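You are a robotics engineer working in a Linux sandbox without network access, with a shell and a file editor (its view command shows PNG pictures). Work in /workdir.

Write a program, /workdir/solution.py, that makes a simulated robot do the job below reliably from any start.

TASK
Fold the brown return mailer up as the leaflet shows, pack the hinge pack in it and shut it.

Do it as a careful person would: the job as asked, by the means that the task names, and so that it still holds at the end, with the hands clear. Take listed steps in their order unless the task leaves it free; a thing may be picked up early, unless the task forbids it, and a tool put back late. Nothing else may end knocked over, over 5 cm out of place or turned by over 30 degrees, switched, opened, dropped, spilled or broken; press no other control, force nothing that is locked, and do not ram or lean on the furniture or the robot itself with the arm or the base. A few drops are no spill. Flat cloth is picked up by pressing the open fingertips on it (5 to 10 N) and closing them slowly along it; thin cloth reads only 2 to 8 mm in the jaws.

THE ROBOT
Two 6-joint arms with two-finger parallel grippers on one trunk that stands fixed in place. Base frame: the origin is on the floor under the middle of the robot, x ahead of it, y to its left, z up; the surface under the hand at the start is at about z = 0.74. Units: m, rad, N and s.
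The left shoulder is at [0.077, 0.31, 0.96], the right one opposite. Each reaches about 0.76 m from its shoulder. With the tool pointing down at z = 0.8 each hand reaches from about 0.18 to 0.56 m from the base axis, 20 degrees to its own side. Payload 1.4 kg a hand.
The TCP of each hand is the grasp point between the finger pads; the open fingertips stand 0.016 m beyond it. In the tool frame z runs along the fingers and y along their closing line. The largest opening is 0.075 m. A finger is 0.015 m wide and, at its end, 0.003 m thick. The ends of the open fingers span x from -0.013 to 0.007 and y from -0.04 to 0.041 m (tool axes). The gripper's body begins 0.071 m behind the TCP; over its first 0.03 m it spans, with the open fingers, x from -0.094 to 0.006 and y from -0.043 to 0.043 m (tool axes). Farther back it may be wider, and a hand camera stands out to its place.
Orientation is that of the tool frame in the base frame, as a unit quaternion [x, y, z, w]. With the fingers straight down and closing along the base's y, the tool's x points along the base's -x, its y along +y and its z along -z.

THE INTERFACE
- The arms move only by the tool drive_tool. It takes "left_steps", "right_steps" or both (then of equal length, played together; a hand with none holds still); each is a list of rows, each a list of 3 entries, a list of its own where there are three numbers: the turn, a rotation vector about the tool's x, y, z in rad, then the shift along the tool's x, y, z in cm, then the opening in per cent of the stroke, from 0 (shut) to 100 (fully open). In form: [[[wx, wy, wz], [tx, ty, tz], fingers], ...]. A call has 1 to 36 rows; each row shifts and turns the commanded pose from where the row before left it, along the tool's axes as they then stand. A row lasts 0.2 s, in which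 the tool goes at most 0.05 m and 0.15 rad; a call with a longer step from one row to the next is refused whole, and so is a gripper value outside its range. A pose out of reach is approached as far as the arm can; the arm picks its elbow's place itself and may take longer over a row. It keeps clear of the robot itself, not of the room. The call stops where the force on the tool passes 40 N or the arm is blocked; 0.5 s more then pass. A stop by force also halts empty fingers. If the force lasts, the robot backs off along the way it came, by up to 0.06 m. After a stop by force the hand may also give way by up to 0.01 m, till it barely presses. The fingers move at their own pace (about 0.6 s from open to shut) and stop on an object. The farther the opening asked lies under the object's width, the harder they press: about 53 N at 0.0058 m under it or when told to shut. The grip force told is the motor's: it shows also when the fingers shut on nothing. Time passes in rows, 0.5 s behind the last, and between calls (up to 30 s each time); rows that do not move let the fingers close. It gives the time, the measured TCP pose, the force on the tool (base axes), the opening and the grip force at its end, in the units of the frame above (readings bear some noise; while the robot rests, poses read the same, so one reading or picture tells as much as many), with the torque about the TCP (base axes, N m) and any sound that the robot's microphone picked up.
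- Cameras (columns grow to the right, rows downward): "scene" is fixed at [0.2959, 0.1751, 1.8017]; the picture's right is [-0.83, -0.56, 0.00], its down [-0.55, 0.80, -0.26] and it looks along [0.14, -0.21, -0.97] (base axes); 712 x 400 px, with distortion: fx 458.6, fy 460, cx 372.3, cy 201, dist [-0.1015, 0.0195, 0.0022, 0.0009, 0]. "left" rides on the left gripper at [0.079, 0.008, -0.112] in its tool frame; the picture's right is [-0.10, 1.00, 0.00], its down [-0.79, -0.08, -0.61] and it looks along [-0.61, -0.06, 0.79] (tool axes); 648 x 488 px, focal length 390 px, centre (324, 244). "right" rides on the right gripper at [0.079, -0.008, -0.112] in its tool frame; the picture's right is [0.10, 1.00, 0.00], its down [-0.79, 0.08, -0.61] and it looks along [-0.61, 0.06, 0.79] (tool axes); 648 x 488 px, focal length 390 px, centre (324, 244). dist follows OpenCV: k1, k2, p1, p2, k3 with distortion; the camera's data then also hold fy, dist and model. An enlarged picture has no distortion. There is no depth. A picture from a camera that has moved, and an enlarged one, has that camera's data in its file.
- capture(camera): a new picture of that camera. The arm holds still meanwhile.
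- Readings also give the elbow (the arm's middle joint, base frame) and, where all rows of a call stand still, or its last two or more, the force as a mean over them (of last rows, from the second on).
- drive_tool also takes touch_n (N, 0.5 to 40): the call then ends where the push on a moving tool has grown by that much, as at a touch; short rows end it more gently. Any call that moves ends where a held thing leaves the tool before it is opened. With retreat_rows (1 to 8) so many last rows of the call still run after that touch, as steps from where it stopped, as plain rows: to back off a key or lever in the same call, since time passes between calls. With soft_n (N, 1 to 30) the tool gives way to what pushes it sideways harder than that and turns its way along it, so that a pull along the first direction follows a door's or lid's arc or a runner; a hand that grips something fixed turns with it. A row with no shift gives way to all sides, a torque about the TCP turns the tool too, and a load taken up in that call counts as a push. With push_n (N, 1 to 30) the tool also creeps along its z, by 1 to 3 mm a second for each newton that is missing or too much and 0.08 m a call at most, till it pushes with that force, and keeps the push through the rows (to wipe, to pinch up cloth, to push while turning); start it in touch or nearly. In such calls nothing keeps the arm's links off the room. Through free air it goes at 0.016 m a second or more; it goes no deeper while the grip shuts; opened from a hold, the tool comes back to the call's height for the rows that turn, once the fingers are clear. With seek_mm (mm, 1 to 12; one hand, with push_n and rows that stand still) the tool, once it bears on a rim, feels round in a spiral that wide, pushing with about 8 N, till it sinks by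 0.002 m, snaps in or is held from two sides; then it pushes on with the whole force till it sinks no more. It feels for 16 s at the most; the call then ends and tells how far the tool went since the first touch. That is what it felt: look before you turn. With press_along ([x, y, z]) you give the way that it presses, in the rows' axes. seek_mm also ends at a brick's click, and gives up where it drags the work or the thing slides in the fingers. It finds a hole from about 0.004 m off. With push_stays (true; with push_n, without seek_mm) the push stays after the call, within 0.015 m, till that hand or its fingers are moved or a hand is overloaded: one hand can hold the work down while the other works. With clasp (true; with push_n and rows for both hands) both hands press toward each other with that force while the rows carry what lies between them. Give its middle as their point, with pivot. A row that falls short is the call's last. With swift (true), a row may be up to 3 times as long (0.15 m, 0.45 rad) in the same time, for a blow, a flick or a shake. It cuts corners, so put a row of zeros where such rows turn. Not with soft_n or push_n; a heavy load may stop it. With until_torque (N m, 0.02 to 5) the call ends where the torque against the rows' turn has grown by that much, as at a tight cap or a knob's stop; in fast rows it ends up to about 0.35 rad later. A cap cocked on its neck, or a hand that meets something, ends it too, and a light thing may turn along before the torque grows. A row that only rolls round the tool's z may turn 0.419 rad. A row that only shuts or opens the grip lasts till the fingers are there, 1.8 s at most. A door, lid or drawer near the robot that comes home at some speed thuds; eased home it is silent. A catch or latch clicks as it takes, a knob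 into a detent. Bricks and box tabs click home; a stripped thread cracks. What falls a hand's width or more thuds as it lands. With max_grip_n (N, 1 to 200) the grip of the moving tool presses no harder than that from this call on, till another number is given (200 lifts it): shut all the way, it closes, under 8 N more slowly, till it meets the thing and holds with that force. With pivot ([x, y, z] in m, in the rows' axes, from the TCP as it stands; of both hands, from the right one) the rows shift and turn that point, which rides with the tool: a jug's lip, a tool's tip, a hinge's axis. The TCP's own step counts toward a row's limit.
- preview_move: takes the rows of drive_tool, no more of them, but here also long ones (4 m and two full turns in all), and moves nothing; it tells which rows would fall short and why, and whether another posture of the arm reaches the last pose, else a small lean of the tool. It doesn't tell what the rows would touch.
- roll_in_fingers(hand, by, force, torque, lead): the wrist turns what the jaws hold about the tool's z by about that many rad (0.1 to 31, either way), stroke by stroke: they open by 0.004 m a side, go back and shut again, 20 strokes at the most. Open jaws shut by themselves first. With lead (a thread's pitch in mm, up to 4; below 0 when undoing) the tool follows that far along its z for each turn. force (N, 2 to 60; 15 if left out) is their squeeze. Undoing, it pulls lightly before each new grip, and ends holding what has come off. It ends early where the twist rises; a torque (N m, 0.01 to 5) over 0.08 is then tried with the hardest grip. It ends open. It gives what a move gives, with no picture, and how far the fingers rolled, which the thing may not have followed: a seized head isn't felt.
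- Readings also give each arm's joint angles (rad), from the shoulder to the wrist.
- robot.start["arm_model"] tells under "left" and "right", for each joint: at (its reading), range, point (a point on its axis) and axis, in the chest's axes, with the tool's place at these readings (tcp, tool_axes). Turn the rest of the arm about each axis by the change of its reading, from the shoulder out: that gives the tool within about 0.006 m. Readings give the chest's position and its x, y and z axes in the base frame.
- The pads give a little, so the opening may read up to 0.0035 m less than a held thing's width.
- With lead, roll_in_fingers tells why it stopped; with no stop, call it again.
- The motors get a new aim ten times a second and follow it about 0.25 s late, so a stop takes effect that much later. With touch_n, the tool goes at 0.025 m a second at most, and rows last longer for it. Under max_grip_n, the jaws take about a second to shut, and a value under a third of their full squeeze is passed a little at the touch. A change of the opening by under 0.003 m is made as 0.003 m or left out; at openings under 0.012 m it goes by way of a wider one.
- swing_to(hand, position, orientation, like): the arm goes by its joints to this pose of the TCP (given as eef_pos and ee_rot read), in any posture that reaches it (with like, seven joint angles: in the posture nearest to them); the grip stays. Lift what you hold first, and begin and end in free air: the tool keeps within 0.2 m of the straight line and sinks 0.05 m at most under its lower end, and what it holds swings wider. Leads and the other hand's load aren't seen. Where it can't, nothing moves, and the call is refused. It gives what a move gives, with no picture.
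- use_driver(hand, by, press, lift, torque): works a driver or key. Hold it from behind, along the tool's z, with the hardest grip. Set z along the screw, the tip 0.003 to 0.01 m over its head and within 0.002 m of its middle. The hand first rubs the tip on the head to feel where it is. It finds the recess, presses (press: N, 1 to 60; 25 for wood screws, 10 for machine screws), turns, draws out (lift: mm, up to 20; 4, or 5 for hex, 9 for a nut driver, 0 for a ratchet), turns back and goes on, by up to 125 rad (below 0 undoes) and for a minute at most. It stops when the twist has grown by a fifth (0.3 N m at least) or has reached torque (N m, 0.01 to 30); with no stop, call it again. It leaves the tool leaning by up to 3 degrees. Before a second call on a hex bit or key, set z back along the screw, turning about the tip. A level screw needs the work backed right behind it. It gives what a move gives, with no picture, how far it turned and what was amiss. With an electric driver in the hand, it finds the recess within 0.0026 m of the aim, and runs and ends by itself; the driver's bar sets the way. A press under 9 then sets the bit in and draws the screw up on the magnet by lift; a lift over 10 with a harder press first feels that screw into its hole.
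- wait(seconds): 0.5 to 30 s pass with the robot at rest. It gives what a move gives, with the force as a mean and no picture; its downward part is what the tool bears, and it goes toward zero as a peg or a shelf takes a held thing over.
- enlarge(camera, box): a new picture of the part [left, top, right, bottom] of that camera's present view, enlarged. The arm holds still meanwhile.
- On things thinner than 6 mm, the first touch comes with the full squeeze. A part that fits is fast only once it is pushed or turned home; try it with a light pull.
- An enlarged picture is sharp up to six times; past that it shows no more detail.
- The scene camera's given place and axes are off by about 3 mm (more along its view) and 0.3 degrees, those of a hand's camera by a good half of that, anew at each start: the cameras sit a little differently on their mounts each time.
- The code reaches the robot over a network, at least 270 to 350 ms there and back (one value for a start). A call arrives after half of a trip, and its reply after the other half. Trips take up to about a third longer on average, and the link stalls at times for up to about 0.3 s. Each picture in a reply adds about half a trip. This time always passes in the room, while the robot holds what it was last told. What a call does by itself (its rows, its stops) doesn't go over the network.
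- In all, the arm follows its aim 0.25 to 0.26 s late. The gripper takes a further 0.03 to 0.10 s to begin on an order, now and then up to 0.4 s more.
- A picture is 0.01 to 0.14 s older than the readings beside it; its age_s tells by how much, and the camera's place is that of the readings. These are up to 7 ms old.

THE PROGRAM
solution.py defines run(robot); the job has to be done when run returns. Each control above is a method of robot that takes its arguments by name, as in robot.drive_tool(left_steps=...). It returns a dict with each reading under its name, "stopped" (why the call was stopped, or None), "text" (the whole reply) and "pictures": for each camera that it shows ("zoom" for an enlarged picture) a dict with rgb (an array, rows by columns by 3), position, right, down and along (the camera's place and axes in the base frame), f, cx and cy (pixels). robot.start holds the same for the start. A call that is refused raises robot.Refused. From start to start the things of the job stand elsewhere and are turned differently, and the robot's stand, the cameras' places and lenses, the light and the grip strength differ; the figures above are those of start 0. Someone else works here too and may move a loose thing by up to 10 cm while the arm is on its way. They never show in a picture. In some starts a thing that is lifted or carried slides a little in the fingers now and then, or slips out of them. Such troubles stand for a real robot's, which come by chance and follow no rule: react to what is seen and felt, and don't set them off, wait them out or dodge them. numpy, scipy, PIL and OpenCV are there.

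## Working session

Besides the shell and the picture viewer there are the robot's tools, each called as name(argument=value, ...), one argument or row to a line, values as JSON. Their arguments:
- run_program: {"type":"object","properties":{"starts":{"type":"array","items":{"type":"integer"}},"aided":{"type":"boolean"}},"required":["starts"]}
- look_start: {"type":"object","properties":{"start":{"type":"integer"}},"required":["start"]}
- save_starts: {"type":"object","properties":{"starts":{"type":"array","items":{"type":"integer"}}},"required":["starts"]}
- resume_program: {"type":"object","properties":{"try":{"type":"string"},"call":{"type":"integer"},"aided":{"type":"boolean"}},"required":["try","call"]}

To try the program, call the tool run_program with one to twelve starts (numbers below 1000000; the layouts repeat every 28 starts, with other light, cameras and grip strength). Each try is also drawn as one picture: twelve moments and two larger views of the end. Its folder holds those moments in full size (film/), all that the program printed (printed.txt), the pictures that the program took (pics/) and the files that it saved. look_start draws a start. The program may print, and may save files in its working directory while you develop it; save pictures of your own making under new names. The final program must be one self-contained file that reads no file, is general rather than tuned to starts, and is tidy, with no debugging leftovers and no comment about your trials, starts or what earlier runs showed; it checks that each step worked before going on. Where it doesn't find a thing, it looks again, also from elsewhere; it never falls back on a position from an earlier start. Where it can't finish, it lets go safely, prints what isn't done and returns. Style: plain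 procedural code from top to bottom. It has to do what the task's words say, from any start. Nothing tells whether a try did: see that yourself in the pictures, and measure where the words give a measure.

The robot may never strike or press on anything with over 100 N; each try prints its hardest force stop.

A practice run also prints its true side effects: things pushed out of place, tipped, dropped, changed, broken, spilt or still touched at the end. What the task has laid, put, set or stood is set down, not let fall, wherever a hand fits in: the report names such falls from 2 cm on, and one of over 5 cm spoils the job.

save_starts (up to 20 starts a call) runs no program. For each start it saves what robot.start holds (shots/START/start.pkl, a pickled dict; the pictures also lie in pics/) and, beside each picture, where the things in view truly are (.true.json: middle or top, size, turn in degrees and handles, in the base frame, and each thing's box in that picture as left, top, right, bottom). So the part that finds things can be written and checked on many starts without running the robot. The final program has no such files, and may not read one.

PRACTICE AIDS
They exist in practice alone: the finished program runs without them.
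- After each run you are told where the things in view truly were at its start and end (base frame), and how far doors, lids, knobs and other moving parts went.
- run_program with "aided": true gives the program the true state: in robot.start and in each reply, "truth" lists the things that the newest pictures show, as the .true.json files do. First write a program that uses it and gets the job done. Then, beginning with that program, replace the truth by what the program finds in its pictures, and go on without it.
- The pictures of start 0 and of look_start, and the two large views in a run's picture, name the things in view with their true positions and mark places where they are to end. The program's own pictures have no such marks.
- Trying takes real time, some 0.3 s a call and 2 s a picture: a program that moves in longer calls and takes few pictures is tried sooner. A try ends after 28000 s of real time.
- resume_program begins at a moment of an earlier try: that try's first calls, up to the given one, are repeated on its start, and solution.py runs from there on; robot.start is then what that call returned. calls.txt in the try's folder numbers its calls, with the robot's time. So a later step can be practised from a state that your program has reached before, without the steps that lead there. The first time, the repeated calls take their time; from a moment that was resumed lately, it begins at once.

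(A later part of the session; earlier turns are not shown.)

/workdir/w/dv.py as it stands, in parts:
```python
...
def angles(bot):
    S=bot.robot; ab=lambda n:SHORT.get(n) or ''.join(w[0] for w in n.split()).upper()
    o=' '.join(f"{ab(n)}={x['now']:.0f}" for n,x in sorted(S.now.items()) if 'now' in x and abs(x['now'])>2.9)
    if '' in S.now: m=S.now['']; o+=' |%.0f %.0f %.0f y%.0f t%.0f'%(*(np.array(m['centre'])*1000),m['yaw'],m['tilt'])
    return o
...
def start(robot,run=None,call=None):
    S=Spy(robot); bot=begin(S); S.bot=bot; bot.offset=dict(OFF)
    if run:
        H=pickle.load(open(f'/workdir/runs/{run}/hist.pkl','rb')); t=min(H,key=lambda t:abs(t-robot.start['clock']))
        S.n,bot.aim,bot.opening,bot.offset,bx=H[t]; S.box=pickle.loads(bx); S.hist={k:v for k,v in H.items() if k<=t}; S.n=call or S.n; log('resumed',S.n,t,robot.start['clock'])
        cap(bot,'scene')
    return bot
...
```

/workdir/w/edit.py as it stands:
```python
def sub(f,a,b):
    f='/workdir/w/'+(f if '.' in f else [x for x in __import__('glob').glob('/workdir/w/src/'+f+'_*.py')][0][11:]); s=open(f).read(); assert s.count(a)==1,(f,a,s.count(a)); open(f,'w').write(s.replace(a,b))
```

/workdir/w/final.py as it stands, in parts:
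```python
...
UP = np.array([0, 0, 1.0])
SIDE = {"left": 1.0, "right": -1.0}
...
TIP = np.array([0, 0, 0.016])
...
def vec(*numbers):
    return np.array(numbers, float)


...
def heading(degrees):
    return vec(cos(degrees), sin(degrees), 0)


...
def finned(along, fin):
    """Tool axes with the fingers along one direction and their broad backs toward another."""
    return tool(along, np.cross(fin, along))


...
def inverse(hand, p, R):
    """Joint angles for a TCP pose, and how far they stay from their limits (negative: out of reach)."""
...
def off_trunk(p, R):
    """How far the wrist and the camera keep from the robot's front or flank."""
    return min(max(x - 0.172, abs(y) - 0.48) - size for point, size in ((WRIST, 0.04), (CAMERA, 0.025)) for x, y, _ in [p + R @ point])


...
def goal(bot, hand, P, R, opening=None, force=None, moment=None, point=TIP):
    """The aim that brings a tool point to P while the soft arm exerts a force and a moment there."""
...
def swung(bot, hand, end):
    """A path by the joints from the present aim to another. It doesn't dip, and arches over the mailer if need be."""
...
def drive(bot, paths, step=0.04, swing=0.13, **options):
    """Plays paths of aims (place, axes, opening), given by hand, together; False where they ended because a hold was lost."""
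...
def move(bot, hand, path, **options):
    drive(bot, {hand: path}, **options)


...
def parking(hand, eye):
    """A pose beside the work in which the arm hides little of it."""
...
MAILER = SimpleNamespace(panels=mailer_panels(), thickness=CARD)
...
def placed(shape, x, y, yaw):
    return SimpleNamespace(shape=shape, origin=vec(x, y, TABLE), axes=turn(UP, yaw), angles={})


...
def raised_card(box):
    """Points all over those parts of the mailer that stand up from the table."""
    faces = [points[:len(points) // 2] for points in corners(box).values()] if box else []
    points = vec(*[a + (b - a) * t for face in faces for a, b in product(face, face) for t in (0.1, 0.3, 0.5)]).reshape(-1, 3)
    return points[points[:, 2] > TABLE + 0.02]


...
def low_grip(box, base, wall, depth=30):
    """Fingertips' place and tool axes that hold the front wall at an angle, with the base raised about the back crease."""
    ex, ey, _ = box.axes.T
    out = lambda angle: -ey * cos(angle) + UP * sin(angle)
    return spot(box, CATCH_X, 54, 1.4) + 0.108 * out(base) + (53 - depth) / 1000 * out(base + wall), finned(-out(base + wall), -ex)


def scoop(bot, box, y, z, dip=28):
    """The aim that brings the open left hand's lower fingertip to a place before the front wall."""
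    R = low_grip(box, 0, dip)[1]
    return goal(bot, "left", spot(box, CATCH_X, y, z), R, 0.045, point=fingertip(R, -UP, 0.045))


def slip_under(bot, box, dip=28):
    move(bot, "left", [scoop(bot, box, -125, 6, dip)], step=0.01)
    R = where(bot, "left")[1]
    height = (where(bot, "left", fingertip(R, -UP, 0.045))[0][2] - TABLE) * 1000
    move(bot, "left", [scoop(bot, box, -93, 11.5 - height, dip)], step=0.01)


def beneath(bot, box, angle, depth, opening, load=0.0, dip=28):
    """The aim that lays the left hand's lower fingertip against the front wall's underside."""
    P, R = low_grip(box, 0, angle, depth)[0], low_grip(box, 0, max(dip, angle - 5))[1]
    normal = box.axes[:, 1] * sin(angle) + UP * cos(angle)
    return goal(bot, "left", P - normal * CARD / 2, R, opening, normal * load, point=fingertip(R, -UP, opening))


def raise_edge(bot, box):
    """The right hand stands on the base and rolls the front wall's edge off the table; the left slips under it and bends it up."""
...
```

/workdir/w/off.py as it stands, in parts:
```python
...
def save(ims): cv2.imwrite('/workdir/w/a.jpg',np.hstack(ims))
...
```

```bash
cd /workdir; sed -n 135,377p w/src/e_fold.py
```

```text
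    box.origin = box.origin + ey * ((where(bot, "right", outer(bite))[0] - spot(box, 0, -107)) @ ey)
    for more in (0, 5, 10):
        move(bot, "right", [goal(bot, "right", stand, rolled(level + more), 0.04, push, point=inner(bite))] * 2, swing=0.02)
        if gap(bot, "right") < max(0.05, bite - 0.006):
            raise Trouble("the front wall's edge slipped")
    slip_under(bot, box)
    move(bot, "right", [goal(bot, "right", stand, rolled(level + 10), STROKE, push * 0.6, point=inner(STROKE))] * 2, max_grip_n=200)
    move(bot, "left", [beneath(bot, box, angle, 14, 0.045, angle / 9) for angle in (18, 26, 35, 45, 52, 52, 52, 52)], step=0.008)
    move(bot, "left", [beneath(bot, box, angle, 14, 0.045) for angle in (38, 22)], step=0.008)


def catch_front(bot, box):
    """The left hand pinches the front wall, which it raises first if it still lies flat."""
    if "front" in box.angles:
        dip = 42
        move(bot, "left", swung(bot, "left", scoop(bot, box, -140, 70, dip)) + [scoop(bot, box, -130, 14, dip)], max_grip_n=200)
        slip_under(bot, box, dip)
    else:
        dip = 28
        raise_edge(bot, box)
    move(bot, "left", [beneath(bot, box, dip - less, depth, 0.045, dip=dip) for less, depth in ((10, 30), (4, 32))], step=0.008)
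    move(bot, "left", [beneath(bot, box, dip, 31, opening, dip=dip) for opening in (0.04, 0.03, 0.02, 0.01, 0, 0, 0, 0)])
    if "right" not in bot.parked:
        move(bot, "right", [slack(bot, "right"), slack(bot, "right", 0.08 * UP, 0)])
        park(bot, "right")
    check_card(bot, "left")
    box.angles["front"] = dip


def crease_back(bot, box):
    """The right hand pins the back wall and the left swings the base up about its crease."""
    ex, ey, _ = box.axes.T
    P, R = spot(box, 20, 76, 3), finned(leaning(45 * ey), -ex)
    come_to(bot, "right", P + 0.012 * UP, R, 0, 0.01 * UP - 0.05 * R[:, 2])
    move(bot, "right", [goal(bot, "right", P, R, force=-UP * force) for force in (4.5, 18)], step=0.012)

    def raised(angle, load):
        along, normal = ey * cos(angle) - UP * sin(angle), ey * sin(angle) + UP * cos(angle)
        force = normal * crease_moment(0.182, angle) / 0.13 + along * 4 * sin(angle) ** 2
        return goal(bot, "left", *low_grip(box, angle, 28 - 28 * angle / 95), force=force * load)

    move(bot, "left", [raised(angle, 1) for angle in range(0, 97, 6)])
    box.angles["back"] = 40
    wait(bot, 10)
    move(bot, "left", [raised(angle, 0) for angle in (80, 68, 56)])
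    check_card(bot, "left")
    withdraw(bot, "right", 0.06 * (UP - R[:, 2]))
    park(bot, "right")
    move(bot, "left", [raised(angle, 0) for angle in range(48, -1, -8)])


def hold_flat(bot, box):
    """The left hand holds the base down by the front wall."""
    ex, ey, _ = box.axes.T
    (P, R), hinge = low_grip(box, 0, 42), spot(box, CATCH_X, -54, 1.4)
    move(bot, "left", [goal(bot, "left", hinge, R, force=-8 * UP + 3 * ey, moment=-0.2 * ex, point=TIP + R.T @ (hinge - P))], step=0.01)
    check_card(bot, "left")
    box.angles["front"] = 38


def overbend_back(bot, box, most):
    """The right hand pushes the back wall far over, so that it will stand nearly upright."""
    (ex, ey, _), away = box.axes.T, heading(-90)

    def behind(angle):
        P = spot(box, 0, 54, 1.4) + 0.038 * (ey * cos(angle) + UP * sin(angle)) + 0.004 * (ey * sin(angle) - UP * cos(angle))
        return P, finned(leaning(np.interp(angle, (45, 90, 150), (66, 52, 22)) * away), -ex), None

    P, R, _ = behind(45)
    come_to(bot, "right", P + 0.02 * away, R, 0, 0.14 * away + 0.02 * UP, 0.1 * away)
    trace(bot, {"right": [behind(angle) for angle in (*range(52, most, 8), most, most, most)]})
    wait(bot, 10)
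    move(bot, "right", [goal(bot, "right", *behind(angle)) for angle in (130, 110, 90, 75)], step=0.015)
    box.angles.update({"back": 84, "left back ear": -12, "right back ear": -12})
    withdraw(bot, "right")
    park(bot, "right")


def bend_front(bot, box, hand, P, R, angle, rest, down):
    """The aim that holds the pinched front wall at an angle and the box on the table; P, R: the grip with the wall upright."""
    ex, hinge = box.axes[:, 0], spot(box, 0, -54, 1.4)
    hinge = hinge + ex * ((P - hinge) @ ex)
    return goal(bot, hand, hinge, turn(-ex, angle - 90) @ R, None, -UP * down, -ex * crease_moment(0.182, angle, rest), TIP + R.T @ (hinge - P))


def crease_front(bot, box):
    P, R = low_grip(box, 0, 90, 22)
    move(bot, "left", [bend_front(bot, box, "left", P, R, angle, FIRST_SET, 8) for angle in range(45, 116, 10)], step=0.01, swing=0.1)
    wait(bot, 10)
    move(bot, "left", [bend_front(bot, box, "left", P, R, angle, 90, 0) for angle in (100, 85, 70, 64)], step=0.01, swing=0.1)
    check_card(bot, "left")
    box.angles["front"] = 62


def raise_walls(bot):
    if "front" not in bot.box.angles:
        slide_blank(bot)
    if bot.box.angles.get("front", 0) < 55:
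        catch_front(bot, look(bot, *sorted(bot.box.angles.keys() & {"back", "front"})))
        carry(bot, "left", BACK_STAND)
        if "back" not in bot.box.angles:
            crease_back(bot, look(bot))
        hold_flat(bot, bot.box)
        look(bot, "back", "front")
        for most in (152, 156, 160):
            overbend_back(bot, bot.box, most)
            if look(bot, "back", "front").angles["back"] > 85:
                break
        if bot.box.angles["back"] < 75:
            raise Trouble("the back wall doesn't stay up")
        crease_front(bot, bot.box)
        carry(bot, "left", HANDOVER_STAND)
        bot.box.angles["back"] = 74
        let_go(bot, "left")


# ---------------------------------------------------------------- the ears and the side walls

EAR_LEAN = {1: ((0, 45, 90, 155), (32, 33, 30, 20), (0, -20, -36, -45)), -1: ((0, 45, 90, 155), (20, 28, 28, 32), (-31, -31, -22, -6))}
ARM_ROOM = 0.40  # from the box's middle to the table's rim, so that the low wrist keeps off what stands beyond it
# Angle of the outer wall, curl of the inner wall, dip of the fingers and their opening in mm.
SIDE_PATH = ((12, 0, 34, 0), (30, 0, 30, 0), (50, 0, 28, 0), (70, 0, 28, 15), (90, 0, 30, 40), (90, 25, 36, 50), (90, 50, 44, 56),
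             (90, 75, 52, 58), (90, 100, 62, 56), (90, 125, 72, 48), (90, 145, 80, 37), (90, 162, 86, 25), (90, 180, 90, 11))


def ear_pose(box, hand, end, angle):
    """The shut fingers against the outer face of the back (1) or front (-1) ear, and the force that bends it."""
    out, ey = outward(box, hand), box.axes[:, 1]
    along, way = out * cos(angle) - end * ey * sin(angle), -out * sin(angle) - end * ey * cos(angle)
    at, outwards, backwards = EAR_LEAN[end]
    lean = np.interp(angle, at, outwards) * out + np.interp(angle, at, backwards) * ey
    P = spot(box, 0, 54 * end, 20) + 0.09 * out + 0.037 * along - 0.006 * way
    return P, finned(leaning(lean), ey + 0.55 * max(end, 0) * out), 0, way * crease_moment(0.048, angle) / 0.037


def fold_ear(bot, box, hand, end):
    out = outward(box, hand)
    P, R = ear_pose(box, hand, end, 0)[:2]
    box.angles[hand + (" back ear" if end > 0 else " front ear")] = 80
    for _ in range(3):
        come_to(bot, hand, P + box.axes[:, 1] * (0.036 if end > 0 else -0.014), R, 0, 0.05 * out + 0.06 * UP, 0.04 * out)
        strayed = trace(bot, {hand: [ear_pose(box, hand, end, angle) for angle in (*range(0, 155, 14), 155, 155)]})
        wait(bot, 6)
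        move(bot, hand, [goal(bot, hand, *ear_pose(box, hand, end, angle)[:2]) for angle in (135, 110, 85, 65)], step=0.015)
        move(bot, hand, [shifted(bot, hand, 0.03 * out + 0.06 * UP)])
        if max(strayed[3:]) < 0.016:
            return
    raise Trouble("the fingers catch while they fold an ear")


def right_back(bot, box, hand):
    """Pushes the back wall upright by the lid's wing."""
    out, ey = outward(box, hand), box.axes[:, 1]
    R = finned(leaning(58 * unit(out - 0.25 * ey)), ey)
    behind = lambda angle, x: goal(bot, hand, spot(box, 0, 60 + 112 * cos(angle) / sin(angle), 113.4) + x * out, R, 0)
    move(bot, hand, [behind(85, 0.16), behind(62, 0.155), behind(62, 0.108)], step=0.025)
    move(bot, hand, [behind(angle, 0.108) for angle in (80, 100, 100, 100, 100)], step=0.012)
    move(bot, hand, [behind(80, 0.108), behind(75, 0.16)], step=0.02)


def side_pose(box, hand, outer, curl, dip, opening):
    """The upper fingertip on the inner wall, which is curled over from the outer wall."""
    out, ey = outward(box, hand), box.axes[:, 1]
    e = lambda angle: out * cos(angle) + UP * sin(angle)
    tip = (spot(box, 0, -8, 1.4) + 0.0933 * out + 0.053 * e(outer) + 0.007 * e(outer + min(curl, 90))
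           + np.interp(curl, (0, 140), (0.03, 0.044)) * e(outer + curl) - 0.002 * e(outer + curl + 90))
    R = tool(-e(dip) + ey * np.interp(outer + curl, (0, 150), (0.2, 0.5)), e(90 + dip))
    return tip - e(90 + dip) * opening / 2000, R @ turn(UP, 180 * (R[:, 0] @ ey > 0)), opening / 1000


def side_grip(box, hand):
    P, R, _ = side_pose(box, hand, *SIDE_PATH[-1])
    return P + 0.005 * UP, R


def hold_by_front(bot, box, hand):
    """Holds the box down by its front wall; gives the aims that would lift the box's far end a little."""
    take_front(bot, box, hand)
    P, R = front_grip(box, hand, 90)
    rest, box.angles["front"] = box.angles["front"], 88
    move(bot, hand, [bend_front(bot, box, hand, P, R, angle, rest, down) for angle, down in ((rest, 5), (88, 12))], step=0.01, swing=0.1)
    p, eased, _ = bend_front(bot, box, hand, P, R, 64, 90, 0)
    return [bend_front(bot, box, hand, P, R, 70, 90, 3), (p + 0.04 * UP, eased, None)]


def hold_by_side(bot, box, hand):
    """Holds the box down by its finished side wall; gives the aims that would lift the box's far end a little."""
    (P, R), inward = side_grip(box, hand), np.cross(outward(box, hand), UP)
    come_to(bot, hand, P, R, 0.034, 0.04 * UP - 0.06 * R[:, 2], -0.06 * R[:, 2])
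    move(bot, hand, [shifted(bot, hand, opening=0)] * 3 + [goal(bot, hand, P, R, 0, -12 * UP, 0.5 * inward)] * 2, max_grip_n=200)
    if not 0.005 < gap(bot, hand) < 0.016:
        raise Trouble("the side wall isn't in the jaws")
    return [goal(bot, hand, P, R), goal(bot, hand, P + 0.002 * UP, turn(inward, -8) @ R)]


def roll_side(bot, box, hand, tilting):
    """While the other hand tilts the box, the fingers slip under the side wall; then they raise it and roll it over the ears."""
    holder, out = OTHER[hand], outward(box, hand)
    held = (*bot.aim[holder], None)
    P, R, _ = side_pose(box, hand, 0, *SIDE_PATH[0][1:])
    P = P + 0.01 * UP - 0.012 * box.axes[:, 1]
    move(bot, holder, tilting)
    come_to(bot, hand, P + 0.038 * out, R, 0, 0.05 * UP)
    move(bot, hand, [goal(bot, hand, P, R), goal(bot, hand, *side_pose(box, hand, *SIDE_PATH[0]))], step=0.012)
    move(bot, holder, [tilting[0], held], step=0.012)
    trace(bot, {hand: [side_pose(box, hand, *state) for state in between(SIDE_PATH[1:-1], 2)]})


def seat_tabs(bot, box, hand):
    """Squeezes the double wall and rocks it inward till both of its tabs have clicked into the base."""
    (P, R), inward = side_grip(box, hand), np.cross(outward(box, hand), UP)
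    for push in (15, 24):
        move(bot, hand, [goal(bot, hand, P, R, 0)] * 4, max_grip_n=200)
        held = where(bot, hand)[0]
        for angle in (0, 6, 12, 17, 22):
            if bot.clicks < 2:
                rocked = goal(bot, hand, held, turn(inward, angle) @ R, 0, -push * UP, inward * min(0.8, angle / 6))
                move(bot, hand, [rocked] * 3, max_grip_n=2 * push)
        if bot.clicks >= 2:
            return
        move(bot, hand, [slack(bot, hand), goal(bot, hand, P, R, 0.025)], step=0.01)
    raise Trouble("the side wall's tabs don't click")


def close_end(bot, hand):
    holder = OTHER[hand]
    second = holder + " inner" in bot.box.angles
    aside = np.clip(bot.rim[2] - ARM_ROOM, -0.145, 0) if hand == "left" else 0
    box = bring_to(bot, nudged(SIDE_STAND, vec(0, aside, 0, 0, 0, 0)), *(["lid"] if second else ["back", "front"]))
    tilting = (hold_by_side if second else hold_by_front)(bot, box, holder)
    box = look(bot) if second else look(bot, "back", "front")
    for end in (1, -1):
        fold_ear(bot, box, hand, end)
    if not second:
        right_back(bot, box, hand)
    bot.clicks = 0
    roll_side(bot, box, hand, tilting)
    if second:
        let_go(bot, holder)
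    seat_tabs(bot, box, hand)
    box.angles.update({name: 90 for name in box.shape.panels if name.startswith(hand) and "wing" not in name}, front=90, back=89 if second else 86)
    for free in sorted(SIDE.keys() - bot.parked):
        let_go(bot, free)
```

```bash
cd /workdir; w/S 092_start109 160 244 | cut -c1-200 | head -50; echo; w/S 092_start206 122 131
```

```text
[161] hand_views l(-47 -352 227) f(6 1 -3) c7 g0  |392 -164 742 y178 P683,112,753,y-88,t0
[163] park l(131 -559 178) f(7 3 -1) c5 g0  |392 -164 742 y178 P683,112,753,y-88,t0
  PACK at 686 110 y91 err -3.2 4.4 y0.3 sh0.46
== STEP 2 raise the front and the back wall after call 165
  weak fit sh0.69 n135 [0.9 0.5]
  weak fit sh0.69 n134 [0.9 0.5]
[167] hand_views l(-24 -112 252) f(-18 19 15) c10 g0  |392 -164 742 y178 P683,112,753,y-88,t0
[169] park l(131 -556 180) f(6 -1 -1) c5 g0  |392 -164 742 y178 P683,112,753,y-88,t0
  weak fit sh0.71 n250 [0.6 0.3]
  SEEN at 392 -163 y177 err -0.8 1.4 y-0.2 sh0.71 n250 // 
  weak fit sh0.71 n136 [0.9 0.5]
  SEEN at 393 -164 y177 err -0.0 0.9 y0.3 sh0.71 n136 // 
[172] raise_edge l(75 -141 33) f(-8 1 -2) c2 g45 r(-43 -86 22) f(-16 -12 -0) c4 g68  |392 -164 742 y178 P683,112,753,y-88,t0
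[173] raise_edge l(75 -141 33) f(-8 1 -2) c1 g45 r(-44 -86 8) f(-6 -5 -2) c4 g68  |392 -164 742 y178 P683,112,753,y-88,t0
[174] raise_edge l(75 -141 33) f(-8 1 -2) c2 g45 r(-46 -70 7) f(2 4 -1) c5 g68  |392 -164 742 y178 P683,112,753,y-88,t0
[175] raise_edge l(75 -140 33) f(-7 1 -1) c1 g45 r(-46 -72 -1) f(16 11 -20) c21 g68  |392 -164 y178 P683,112,753,y-88,t0
[176] raise_edge l(75 -140 33) f(-7 1 -1) c1 g45 r(-45 -73 -1) f(-4 -2 -22) c21 g66  |392 -164 y178 P683,112,753,y-88,t0
[177] raise_edge l(75 -141 33) f(-7 1 -1) c2 g45 r(-44 -76 -1) f(7 5 -22) c21 g66  |392 -164 y178 P683,112,753,y-88,t0
[178] raise_edge l(75 -141 33) f(-6 1 -1) c1 g45 r(-46 -73 1) f(3 3 -22) c21 g66 F=5 |392 -164 y178 P683,112,753,y-88,t0
[179] raise_edge l(75 -141 33) f(-6 1 -1) c1 g45 r(-46 -73 4) f(-3 0 -22) c22 g65 F=11 |392 -164 y178 P683,112,753,y-88,t0
[180] slip_under l(73 -114 27) f(-3 0 -1) c2 g45 r(-46 -73 4) f(-3 0 -22) c20 g65 F=11 |392 -164 y178 P683,112,753,y-88,t0
[181] slip_under l(71 -85 25) f(-2 3 -2) c2 g45 r(-46 -73 4) f(-4 0 -22) c21 g65 F=11 |392 -164 y178 P683,112,753,y-88,t0
[182] raise_edge l(71 -86 24) f(-2 3 -2) c1 g45 r(-45 -79 6) f(-1 1 -14) c14 g75 F=9 |392 -164 y178 P683,112,753,y-88,t0
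[183] raise_edge l(77 -58 47) f(-4 5 6) c6 g45 r(-43 -74 6) f(1 1 -14) c13 g75 F=39 |392 -172 743 y-178 t1 P683,112,753,y-88,t0
[184] raise_edge l(72 -79 35) f(3 -1 -2) c2 g45 r(-43 -74 5) f(0 1 -14) c14 g75 F=18 |392 -173 y-177 P683,112,753,y-88,t0
[185] catch_front l(73 -66 30) f(-3 4 -3) c1 g45 r(-43 -74 5) f(0 1 -14) c14 g75 F=18 |392 -173 y-177 P683,112,753,y-88,t0
[186] catch_front l(74 -71 19) f(-4 1 -4) c4 g3 r(-43 -73 5) f(-0 1 -14) c13 g75 F=26 |393 -174 y-177 P683,112,753,y-88,t0
[187] catch_front l(74 -69 22) f(-5 1 -4) c2 g2 r(-41 -77 83) f(3 3 0) c3 g0 F=24 |386 -182 746 y180 t3 P683,112,753,y-88,t0
[188] park l(74 -69 21) f(-4 1 -3) c2 g2 r(235 439 197) f(-1 -2 1) c2 g0 F=24 |387 -182 746 y-180 t2 P683,112,753,y-88,t0
[190] carry l(65 -237 18) f(0 -1 -3) c4 g2 F=26 |385 -27 743 y169 t1 P683,112,753,y-88,t0
  weak fit sh0.61 n105 [1.1 0.7]
  weak fit sh0.16 n19 [6.7 1.7]
[192] hand_views l(71 -69 18) f(1 -1 -3) c5 g2 r(50 118 241) f(-1 -2 3) c1 g0 F=26 |385 -27 743 y169 t1 P683,112,753,y-88,t0
[194] park l(71 -69 18) f(1 -1 -3) c3 g2 r(94 627 200) f(2 -2 -2) c6 g0 F=25 |385 -27 743 y169 t1 P683,112,753,y-88,t0
  weak fit sh0.64 n201 [0.6 0.4]
  SEEN at 389 -25 y168 err 0.2 2.5 y0.5 sh0.64 n201 // 
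[196] come_to l(69 -88 18) f(-0 -1 -3) c2 g2 r(21 76 16) f(-2 -1 -2) c4 g0 F=25 |385 -27 743 y169 t1 P683,112,753,y-88,t0
[197] trace l(69 -88 18) f(-0 -1 -3) c3 g2 r(20 76 15) f(-3 -1 -1) c1 g0 F=25 |385 -27 743 y169 t1 P683,112,753,y-88,t0
[198] crease_back l(69 -88 18) f(-0 -1 -3) c4 g2 r(22 81 0) f(3 -1 -22) c20 g0 F=26 |384 -26 742 y169 P683,112,753,y-88,t0
== TROUBLE raise the front and the back wall : the left hand can't reach [ 0.3  -0.08  0.87] @ raise_walls crease_back raised goal
[199] let_go l(69 -87 19) f(2 0 0) c1 g28 r(22 81 1) f(2 -1 -22) c20 g0 F=17 |384 -26 742 y169 P683,112,753,y-88,t0
[200] withdraw l(63 -138 45) f(-1 -3 -0) c4 g28 r(22 81 1) f(2 -1 -22) c19 g0 F=17 |384 -26 742 y169 P683,112,753,y-88,t0
[201] park l(179 -396 177) f(1 -1 2) c3 g28 r(22 81 1) f(3 -1 -22) c20 g0 F=17 |384 -26 742 y169 P683,112,753,y-88,t0
[203] let_go r(20 71 13) f(5 1 -1) c3 g25 F=17 |385 -26 742 y169 P683,112,753,y-88,t0
[204] withdraw r(18 112 55) f(6 1 2) c2 g25 F=17 |385 -26 742 y169 P683,112,753,y-88,t0
[205] park r(133 603 198) f(-1 1 2) c3 g25 F=17 |385 -26 742 y169 P683,112,753,y-88,t0
  weak fit sh0.64 n113 [1.1 0.8]
  weak fit sh0.20 n20 [2.7 1.7]
[208] hand_views l(96 -15 262) f(-3 1 1) c4 g0 F=17 |385 -26 742 y169 P683,112,753,y-88,t0
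[210] park l(180 -396 182) f(7 3 -4) c5 g0 F=17 |385 -26 742 y169 P683,112,753,y-88,t0

  weak fit sh1.01 n125 [1.2 0.7]
  SEEN at 379 -157 y-176 err -0.4 -0.1 y-0.5 sh1.01 n125 // 
  GAUGE at 378 -158 y-176 err -6.1 -2.3 y-0.1
  CAL 15 at 378 -158 y-176 err 0.0 0.0 y0.0 (3 11 0 24 7 -31 3 -3 -1 5 -11 -0) (2 5 4 8 15 4 1 1 -2 -3 -7 0) (-2 -1 2 1 -1 1) (0 -0 -2 -0 -0 0) (-2 1 -1 1 2 -0)
  PACK at 573 218 y150 err 2.1 0.2 y0.0 sh0.76
== STEP 2 raise the front and the back wall after call 125
  weak fit sh1.01 n125 [1.2 0.7]
  SEEN at 379 -158 y-176 err 0.7 0.5 y-0.1 sh1.01 n125 // 
  weak fit sh1.01 n124 [1.2 0.7]
  SEEN at 379 -158 y-176 err 0.7 0.6 y-0.1 sh1.01 n124 // 
[128] raise_edge l(-154 -602 98) f(152 365 -155) c1 g45 r(-47 -89 24) f(16 10 -3) c0 g70  |384 -156 742 y-176 P577,220,753,y-30,t0 !!  row 20 (left hand): the force on the tool passed its limit at 40 
== TROUBLE raise the front and the back wall : a move was cut short @ raise_walls catch_front raise_edge drive
[129] let_go l(-160 -598 104) f(-1 -2 -1) c2 g70 r(-47 -89 24) f(-1 -0 0) c1 g70  |384 -156 742 y-176 P577,220,753,y-30,t0
[130] withdraw l(-128 -609 150) f(12 9 -3) c8 g70 r(-47 -89 24) f(-1 -0 0) c1 g70  |384 -156 742 y-176 P577,220,753,y-30,t0
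[131] park l(260 -875 199) f(-1 -21 10) c13 g70 r(-46 -89 24) f(-0 0 0) c2 g70  |384 -156 742 y-176 P577,220,753,y-30,t0
```

```bash
cd /workdir; w/S 092_start109 210 226 's/ P683.*//' | grep -v weak | cut -c1-200 | head -50; grep -h "\] carry" runs/08[789]*/log.txt runs/092*/log.txt | awk 'NR%1==0' | grep -E "y1[5-7][0-9]" | sed -E 's/.*\|//; s/ P.*//' | tr '\n' ';'
```

```text
[210] park l(180 -396 182) f(7 3 -4) c5 g0 F=17 |385 -26 742 y169
  SEEN at 383 -24 y169 err -5.5 2.3 y0.7 sh0.73 n227 front=17 // F=17 
[212] catch_front l(69 -117 31) f(6 3 0) c2 g45 F=17 |385 -26 742 y169
[213] slip_under l(69 -112 24) f(5 2 -0) c2 g45 F=17 |385 -26 742 y169
[214] slip_under l(71 -79 21) f(3 2 1) c2 g45 F=17 |385 -26 742 y169
[215] catch_front l(74 -58 28) f(2 2 2) c1 g45 F=17 |381 -42 745 y171 t1
[216] catch_front l(72 -70 17) f(-5 -2 -3) c1 g0 F=17 |380 -61 742 y172
== TROUBLE raise the front and the back wall : the card isn't in the jaws @ raise_walls catch_front check_card
[217] let_go l(73 -70 17) f(-3 -1 -0) c2 g25 F=17 |380 -61 742 y172
[218] withdraw l(74 -114 52) f(-1 -2 2) c3 g25 F=17 |380 -61 742 y172
[219] park l(176 -396 177) f(0 0 2) c5 g25 F=17 |380 -61 742 y172
[222] hand_views l(94 -14 260) f(-1 -0 0) c8 g0 F=17 |380 -61 742 y172
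[224] park l(174 -397 180) f(3 0 -1) c1 g0 F=17 |380 -61 742 y172
  SEEN at 378 -59 y172 err -5.3 2.4 y0.7 sh0.74 n226 front=15 // F=17 
[226] catch_front l(71 -115 33) f(-0 0 -2) c3 g45 F=17 |380 -61 742 y172
380 -24 745 y166 t3;387 -22 741 y165 t0;380 -21 743 y166 t2;386 -17 742 y167 t0;392 -18 743 y167 t1;385 -19 742 y165 t1;384 -19 742 y164 t0;385 -17 742 y167 t1;396 -19 749 y168 t4;375 -16 742 y165 t0;383 -18 742 y167 t0;378 -24 745 y164 t3;384 -21 741 y165 t0;388 -18 741 y165 t0;385 -27 743 y169 t1;386 -20 746 y167 t3;386 -15 743 y169 t1;395 -19 743 y168 t1;
```

```bash
cd /workdir/w; python3 - <<'E'
from edit import sub
sub('a','''def swung(bot, hand, end):
    """A path by the joints from the present aim to another. It doesn't dip, and arches over the mailer if need be."""
    q0, q1 = inverse(hand, *bot.aim[hand])[0], inverse(hand, *end[:2])[0]
    floor, card = min(bot.aim[hand][0][2], end[0][2]), raised_card(bot.box)
''','''def swing_between(bot, hand, start, end):
    """A path by the joints from one aim to another. It doesn't dip, and arches over the mailer if need be."""
    q0, q1 = inverse(hand, *start[:2])[0], inverse(hand, *end[:2])[0]
    floor, card = min(start[0][2], end[0][2]), raised_card(bot.box)
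''')
sub('a','''def rows_for(bot''','''def swung(bot, hand, end):
    """A swing from the present aim to another; a hand that is parked far out comes by way of its home."""
    home = goal(bot, hand, *home_pose(hand), end[2])
    if hand in bot.parked and np.linalg.norm(bot.aim[hand][0] - home[0]) > 0.04:
        return swing_between(bot, hand, bot.aim[hand], home) + swing_between(bot, hand, home, end)
    return swing_between(bot, hand, bot.aim[hand], end)


def rows_for(bot''')
sub('a','''def shifted(bot, hand''','''def home_pose(hand):
    return vec(0.29, 0.4 * SIDE[hand], 0.92), finned(-UP, heading(0))


def shifted(bot, hand''')
sub('a','''    poses = [(vec(0.29, 0.4 * SIDE[hand], 0.92), finned(-UP, heading(0)))]
''','''    poses = [home_pose(hand)]
''')
sub('a','''    for _ in range(3):
        if drive(bot, {hand: swung(bot, hand, goal(bot, hand, *bot.parking[hand])) for hand in hands}):
            break
''','''    def path(hand):
        home = goal(bot, hand, *home_pose(hand))
        return swung(bot, hand, home) + swing_between(bot, hand, home, goal(bot, hand, *bot.parking[hand]))

    for _ in range(3):
        if drive(bot, {hand: path(hand) for hand in hands}):
            break
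''')
sub('e','''def slip_under(bot, box, dip=28):''','''def slip_under(bot, box, y, dip=28):''')
sub('e','''[scoop(bot, box, -93, 11.5 - height, dip)]''','''[scoop(bot, box, y, 11.5 - height, dip)]''')
sub('e','''    slip_under(bot, box)
    move(bot, "right"''','''    slip_under(bot, box, -93)
    move(bot, "right"''')
sub('e','''    move(bot, "left", [beneath(bot, box, angle, 14, 0.045) for angle in (38, 22)], step=0.008)
''','''    move(bot, "left", [beneath(bot, box, angle, 14, 0.045) for angle in (38, 22)], step=0.008)
    move(bot, "left", [beneath(bot, box, angle, depth, 0.045) for angle, depth in ((18, 30), (24, 32))], step=0.008)
''')
sub('e','''    if "front" in box.angles:
        dip = 42
        move(bot, "left", swung(bot, "left", scoop(bot, box, -140, 70, dip)) + [scoop(bot, box, -130, 14, dip)], max_grip_n=200)
        slip_under(bot, box, dip)
    else:
        dip = 28
        raise_edge(bot, box)
    move(bot, "left", [beneath(bot, box, dip - less, depth, 0.045, dip=dip) for less, depth in ((10, 30), (4, 32))], step=0.008)
''','''    dip = max(28, box.angles.get("front", 0))
    if "front" in box.angles:
        move(bot, "left", swung(bot, "left", scoop(bot, box, -140, 70, dip)) + [scoop(bot, box, -130, 14, dip)], max_grip_n=200)
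        slip_under(bot, box, -76, dip)
    else:
        raise_edge(bot, box)
''')
E
./sol "'092_start109',2,last=2,tries=4"; python3 - <<'E'
import sys; sys.path.insert(0,'/workdir/w')
from final import *
for x,y,yaw in [(390,-10,165),(383,-20,166),(385,-27,169),(389,-25,168),(375,-16,165),(378,-24,164),(396,-19,168),(390,0,165),(390,-10,160),(400,-10,165),(390,-10,170)]:
    box=placed(MAILER,x/1000,y/1000,yaw)
    ms=[(inverse('left',P-R@TIP,R)[1]) for a in range(0,97,6) for P,R in [low_grip(box,a,28-28*a/95)]]
    P,R=low_grip(box,96,0)
    print(x,y,yaw,np.round(min(ms),3),np.argmin(ms)*6,np.round(inverse('left',P-R@TIP,R)[0],2), round(off_trunk(P-R@TIP,R),3))
E
```

```text
390 -10 165 0.119 96 [0.94 0.92 0.86 1.43 1.65 0.68] 0.026
383 -20 166 0.083 96 [0.97 0.96 0.79 1.46 1.65 0.72] 0.02
385 -27 169 -0.006 96 [0.97 1.06 0.6  1.55 1.65 0.78] 0.024
389 -25 168 0.004 96 [0.96 1.05 0.62 1.54 1.65 0.75] 0.027
375 -16 165 0.134 96 [0.98 0.9  0.9  1.41 1.65 0.72] 0.011
378 -24 164 0.099 96 [0.98 0.94 0.82 1.45 1.65 0.71] 0.014
396 -19 168 0.013 96 [0.94 1.04 0.64 1.53 1.65 0.73] 0.034
390 0 165 0.16 96 [0.93 0.87 0.95 1.38 1.65 0.67] 0.026
390 -10 160 0.164 96 [0.95 0.87 0.95 1.38 1.66 0.6 ] 0.023
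400 -10 165 0.087 96 [0.93 0.96 0.79 1.46 1.65 0.67] 0.036
390 -10 170 0.068 96 [0.94 0.98 0.76 1.48 1.65 0.77] 0.03
```

resume_program(
  try="092_start109",
  call=165,
  aided=true,
)

```text
start 109: the program ran to its end; ended at 804 s after 136 calls; force stops 0; side effects: mailer front is still touched; picture: runs/093_start109/film.png
truly, at the start (base frame, m): brown return mailer middle [0.463, -0.245, 0.741], turned -78.0 degrees; hinge pack middle [0.691, 0.018, 0.753], turned -89.0 degrees; brown return mailer inside top [0.467, -0.244, 0.743], turned -78.0 degrees; brown return mailer front wall middle [0.384, -0.261, 0.741], turned to 0.0 degrees (shut 90.0, open 0.0); brown return mailer right front ear middle [0.409, -0.372, 0.741], turned to -0.0 degrees (shut 90.0, open 0.0); brown return mailer left front ear middle [0.362, -0.15, 0.741], turned to -0.0 degrees (shut 90.0, open 0.0); brown return mailer right outer wall middle [0.487, -0.362, 0.741], turned to -0.0 degrees (shut 90.0, open 0.0); brown return mailer left outer wall middle [0.439, -0.127, 0.741], turned to -0.0 degrees (shut 90.0, open 0.0); brown return mailer right wall top middle [0.494, -0.392, 0.741], turned to 0.0 degrees (shut 90.0, open 0.0); brown return mailer left wall top middle [0.432, -0.098, 0.741], turned to 0.0 degrees (shut 90.0, open 0.0); brown return mailer back wall middle [0.542, -0.228, 0.741], turned to -0.0 degrees (shut 90.0, open 0.0); brown return mailer right inner wall middle [0.499, -0.42, 0.741], turned to 0.0 degrees (shut 90.0, open 0.0); brown return mailer left inner wall middle [0.426, -0.069, 0.741], turned to 0.0 degrees (shut 90.0, open 0.0); brown return mailer right back ear middle [0.564, -0.34, 0.741], turned to 0.0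 degrees (shut 90.0, open 0.0); brown return mailer left back ear middle [0.517, -0.118, 0.741], turned to 0.0 degrees (shut 90.0, open 0.0); brown return mailer lid middle [0.619, -0.212, 0.741], turned to -0.0 degrees (shut 90.0, open 0.0)
truly, at the end (base frame, m): brown return mailer middle [0.391, -0.011, 0.742], turned 167.0 degrees; hinge pack middle [0.683, 0.112, 0.753], turned -88.0 degrees; brown return mailer inside top [0.39, -0.015, 0.743], turned 167.0 degrees; brown return mailer right front ear middle [0.297, 0.086, 0.758], turned to -0.0 degrees (shut 90.0, open 0.0); brown return mailer front wall middle [0.408, 0.061, 0.759], turned to 40.6 degrees (shut 90.0, open 0.0); brown return mailer right outer wall middle [0.274, 0.017, 0.742], turned to 0.2 degrees (shut 90.0, open 0.0); brown return mailer right wall top middle [0.245, 0.024, 0.742], turned to -0.1 degrees (shut 90.0, open 0.0); brown return mailer right inner wall middle [0.216, 0.031, 0.742], turned to 0.0 degrees (shut 90.0, open 0.0); brown return mailer right back ear middle [0.266, -0.043, 0.766], turned to -0.5 degrees (shut 90.0, open 0.0); brown return mailer back wall middle [0.377, -0.07, 0.768], turned to 76.6 degrees (shut 90.0, open 0.0); brown return mailer right lid wing middle [0.274, -0.064, 0.845], turned to 0.0 degrees (shut 90.0, open 0.0); brown return mailer left front ear middle [0.518, 0.034, 0.758], turned to 0.0 degrees (shut 90.0, open 0.0); brown return mailer lid middle [0.372, -0.087, 0.844], turned to 0.3 degrees (shut 90.0, open 0.0); brown return mailer left outer wall middle [0.507, -0.039, 0.742], turned to 0.0 degrees (shut 90.0, open 0.0); brown return mailer left back ear middle [0.487, -0.096, 0.766], turned to -0.5 degrees (shut 90.0, open 0.0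); brown return mailer left wall top middle [0.536, -0.046, 0.742], turned to -0.0 degrees (shut 90.0, open 0.0)
truly, parts that move: brown return mailer front wall turns from 90 (shut) to 0 (open) degrees: 0 at the start, 0 to 40.8 on the way, 40.6 at the end; brown return mailer right front ear turns from 90 (shut) to 0 (open) degrees: -0 at the start, -0 to -0 on the way, -0 at the end; brown return mailer left front ear turns from 90 (shut) to 0 (open) degrees: -0 at the start, -0 to -0 on the way, 0 at the end; brown return mailer right outer wall turns from 90 (shut) to 0 (open) degrees: -0 at the start, -0.2 to 0.2 on the way, 0.2 at the end; brown return mailer left outer wall turns from 90 (shut) to 0 (open) degrees: -0 at the start, -0.2 to 1.4 on the way, 0 at the end; brown return mailer right wall top turns from 90 (shut) to 0 (open) degrees: 0 at the start, -0.1 to 0 on the way, -0.1 at the end; brown return mailer left wall top turns from 90 (shut) to 0 (open) degrees: 0 at the start, 0 to 0 on the way, -0 at the end; brown return mailer back wall turns from 90 (shut) to 0 (open) degrees: -0 at the start, -0 to 142.6 on the way, 76.6 at the end
TROUBLE 2 the left hand can't reach [ 0.3  -0.08  0.87]
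TROUBLE 2 the mailer doesn't look as it should
TROUBLE 2 the mailer doesn't look as it should
TROUBLE 2 the mailer doesn't look as it should
```

```bash
cd /workdir; w/S 093_start109 36 136 's/ P683.*//' | grep -v trace | cut -c1-150 | head -64; ls runs/093_start109 | head -30
```

```text
calls.txt
film
film.png
fit_166.jpg
fit_167.jpg
fit_167f.jpg
fit_171.jpg
fit_191.jpg
fit_191f.jpg
fit_195.jpg
fit_207.jpg
fit_207f.jpg
fit_211.jpg
fit_217.jpg
fit_217f.jpg
fit_221.jpg
fit_233.jpg
fit_257.jpg
fit_257f.jpg
fit_261.jpg
fit_261f.jpg
fit_266.jpg
fit_266f.jpg
fit_270.jpg
fit_277.jpg
fit_277f.jpg
fit_281.jpg
fit_281f.jpg
fit_286.jpg
fit_286f.jpg
```

```bash
cd /workdir; w/S 093_start109 211 285 's/ P683.*//' | grep -v trace | cut -c1-150 | head -64; python3 -c "
from PIL import Image
ims=[Image.open('runs/093_start109/'+n) for n in ['fit_257.jpg','fit_261.jpg']]
print([i.size for i in ims])
h=460
ims=[i.resize((int(i.width*h/i.height),h)) for i in ims]
m=Image.new('RGB',(sum(i.width for i in ims),h)); x=0
for i in ims: m.paste(i,(x,0)); x+=i.width
m.save('w/m.jpg')"
```

```text
[212] catch_front l(69 -121 35) f(6 5 0) c1 g45 F=18 |385 -26 742 y169
[213] slip_under l(70 -115 26) f(5 3 1) c5 g45 F=18 |385 -26 742 y169
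[214] slip_under l(72 -67 23) f(3 2 3) c3 g45 F=18 |385 -26 742 y169
[215] catch_front l(73 -71 15) f(-1 -2 -2) c3 g2 F=26 |384 -32 743 y170 t1
[216] carry l(66 -91 15) f(-7 -4 -4) c2 g2 F=27 |390 -17 743 y167 t1
  weak fit sh0.61 n105 [1.1 0.7]
  weak fit sh0.61 n105 [1.  0.7]
[218] hand_views l(74 -72 15) f(-7 -4 -4) c2 g2 r(51 119 240) f(-3 -4 5) c5 g0 F=27 |390 -17 743 y167 t1
[220] park l(74 -72 15) f(-7 -4 -4) c3 g2 r(93 628 200) f(4 -7 -4) c6 g0 F=26 |390 -16 743 y167 t1
  weak fit sh0.63 n200 [0.5 0.4]
  SEEN at 394 -15 y166 err 0.3 1.3 y0.1 sh0.63 n200 // 
[222] come_to l(78 -78 15) f(-7 -4 -4) c2 g2 r(22 77 19) f(-4 -3 -6) c5 g0 F=26 |390 -16 742 y167 t1
[224] crease_back l(78 -78 15) f(-5 -2 -3) c2 g2 r(21 81 0) f(-4 -2 -23) c21 g0 F=26 |390 -16 742 y167 t1
[225] crease_back l(78 63 139) f(-12 14 -1) c15 g2 r(21 81 0) f(-3 -3 -22) c19 g0 F=6 |377 -70 795 y167 t91
[226] crease_back l(78 64 139) f(-17 18 1) c7 g2 r(21 81 0) f(-3 -3 -22) c21 g0 B=92 F=6 |377 -70 795 y167 t91
[227] crease_back l(77 -20 114) f(-3 2 -1) c7 g2 r(21 81 1) f(-3 -3 -21) c20 g0 B=53 F=16 |385 -37 785 y167 t53
[228] withdraw l(75 -18 114) f(-3 1 -1) c3 g2 r(25 123 103) f(-2 -1 -0) c3 g0 B=52 F=16 |388 -39 786 y167 t52
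[229] park l(75 -18 114) f(-2 1 -1) c3 g2 r(110 620 200) f(-3 4 2) c4 g0 B=52 F=16 |389 -40 786 y167 t52
[231] crease_back l(72 -74 18) f(-2 -0 -2) c4 g2 B=46 F=25 |395 -21 743 y167 t2
[232] hold_flat l(73 -70 17) f(-0 3 -6) c10 g3 B=46 F=39 |395 -20 y168
  weak fit sh0.72 n181 [1.4 0.9]
  SEEN at 397 -23 y168 err -1.6 -2.9 y0.8 sh0.72 n181 back=46 front=47 // B=46 F=39 
[234] come_to l(76 -79 17) f(-1 3 -7) c7 g3 r(-4 105 27) f(-3 -1 -3) c6 g0 B=46 F=39 |395 -21 742 y168
  STRAY (4 1 1 4 3 3 3 2 2 1 2 2 4 5 4 3)
[252] overbend_back l(76 -79 17) f(0 3 -7) c8 g3 r(1 22 25) f(-2 -9 -8) c10 g0 B=143 F=39 LBE=-14 RBE=-14 |395 -21 y168
[253] overbend_back l(76 -79 17) f(0 3 -7) c8 g3 r(0 66 39) f(-3 1 -3) c1 g0 B=84 F=39 |395 -21 y168
[254] withdraw l(76 -79 17) f(0 3 -7) c8 g3 r(-8 113 73) f(-1 1 0) c3 g0 B=84 F=39 |395 -21 y168
[255] park l(76 -79 17) f(0 3 -7) c9 g3 r(131 608 199) f(-3 8 4) c1 g0 B=84 F=39 |395 -21 y168
  weak fit sh0.67 n114 [1.  0.8]
  weak fit sh0.67 n112 [1.  0.8]
[258] hand_views l(76 -79 17) f(-0 3 -7) c8 g3 r(57 116 242) f(-1 -1 1) c2 g0 B=84 F=39 |395 -21 y167
[260] park l(76 -79 17) f(-0 2 -7) c9 g3 r(133 607 200) f(-2 4 2) c6 g0 B=84 F=39 |395 -22 742 y167
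  weak fit sh0.62 n197 [0.6 0.6]
  weak fit sh0.21 n55 [1.1 1.3]
== TROUBLE raise the front and the back wall : the mailer doesn't look as it should @ raise_walls wrapped_ look
[262] let_go l(76 -78 19) f(1 0 0) c0 g28 B=81 F=19 |394 -26 743 y168 t1
[263] withdraw l(74 -124 55) f(3 1 2) c2 g28 B=80 F=19 |394 -25 y168
[264] park l(195 -390 181) f(-1 -0 -0) c2 g28 F=19 |394 -25 y168
  weak fit sh0.64 n108 [1.3 1. ]
  weak fit sh0.63 n107 [1.3 1. ]
[267] hand_views l(116 -57 245) f(1 1 -1) c8 g0 B=80 F=19 |394 -25 y168
[269] park l(196 -391 181) f(-0 1 -1) c2 g0 F=19 |394 -25 y168
  weak fit sh0.73 n229 [0.8 0.6]
  SEEN at 395 -24 y167 err -2.4 1.7 y-0.3 sh0.73 n229 back=81 front=21 // F=19 
[271] catch_front l(70 -119 34) f(0 -2 -1) c2 g46 B=80 F=19 |394 -25 y168
[272] slip_under l(70 -114 27) f(-0 -1 -1) c4 g46 B=80 F=19 |394 -25 y168
[273] slip_under l(72 -67 23) f(-1 1 1) c6 g45 B=80 F=19 |394 -25 y168
[274] catch_front l(72 -71 15) f(-5 -5 -3) c3 g2 B=78 F=26 |393 -26 744 y168 t2
[275] carry l(79 -86 14) f(-3 -3 -3) c2 g2 B=77 F=26 |388 -11 743 y167 t1
[276] hold_flat l(74 -70 14) f(1 3 -5) c7 g2 B=78 F=41 |388 -9 742 y167
  weak fit sh0.66 n109 [1.2 0.9]
  weak fit sh0.65 n106 [1.2 0.9]
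[278] hand_views l(74 -70 14) f(1 2 -6) c7 g2 r(52 121 243) f(-3 -4 2) c3 g0 B=78 F=41 |388 -9 742 y167
[280] park l(74 -70 14) f(1 2 -6) c8 g2 r(94 625 198) f(-4 6 4) c7 g0 B=78 F=41 |388 -9 742 y167
  weak fit sh0.62 n208 [0.7 0.6]
  weak fit sh0.31 n66 [1.9 1.7]
== TROUBLE raise the front and the back wall : the mailer doesn't look as it should @ raise_walls wrapped_ look
[282] let_go l(79 -69 15) f(-4 -1 -0) c1 g27 B=77 F=20 |386 -14 742 y168 t1
[283] withdraw l(78 -115 50) f(2 1 2) c6 g27 B=78 F=20 |386 -13 y168
[284] park l(201 -368 177) f(5 0 0) c2 g27 F=20 |386 -13 y168
[(859, 480), (1496, 480)]
```

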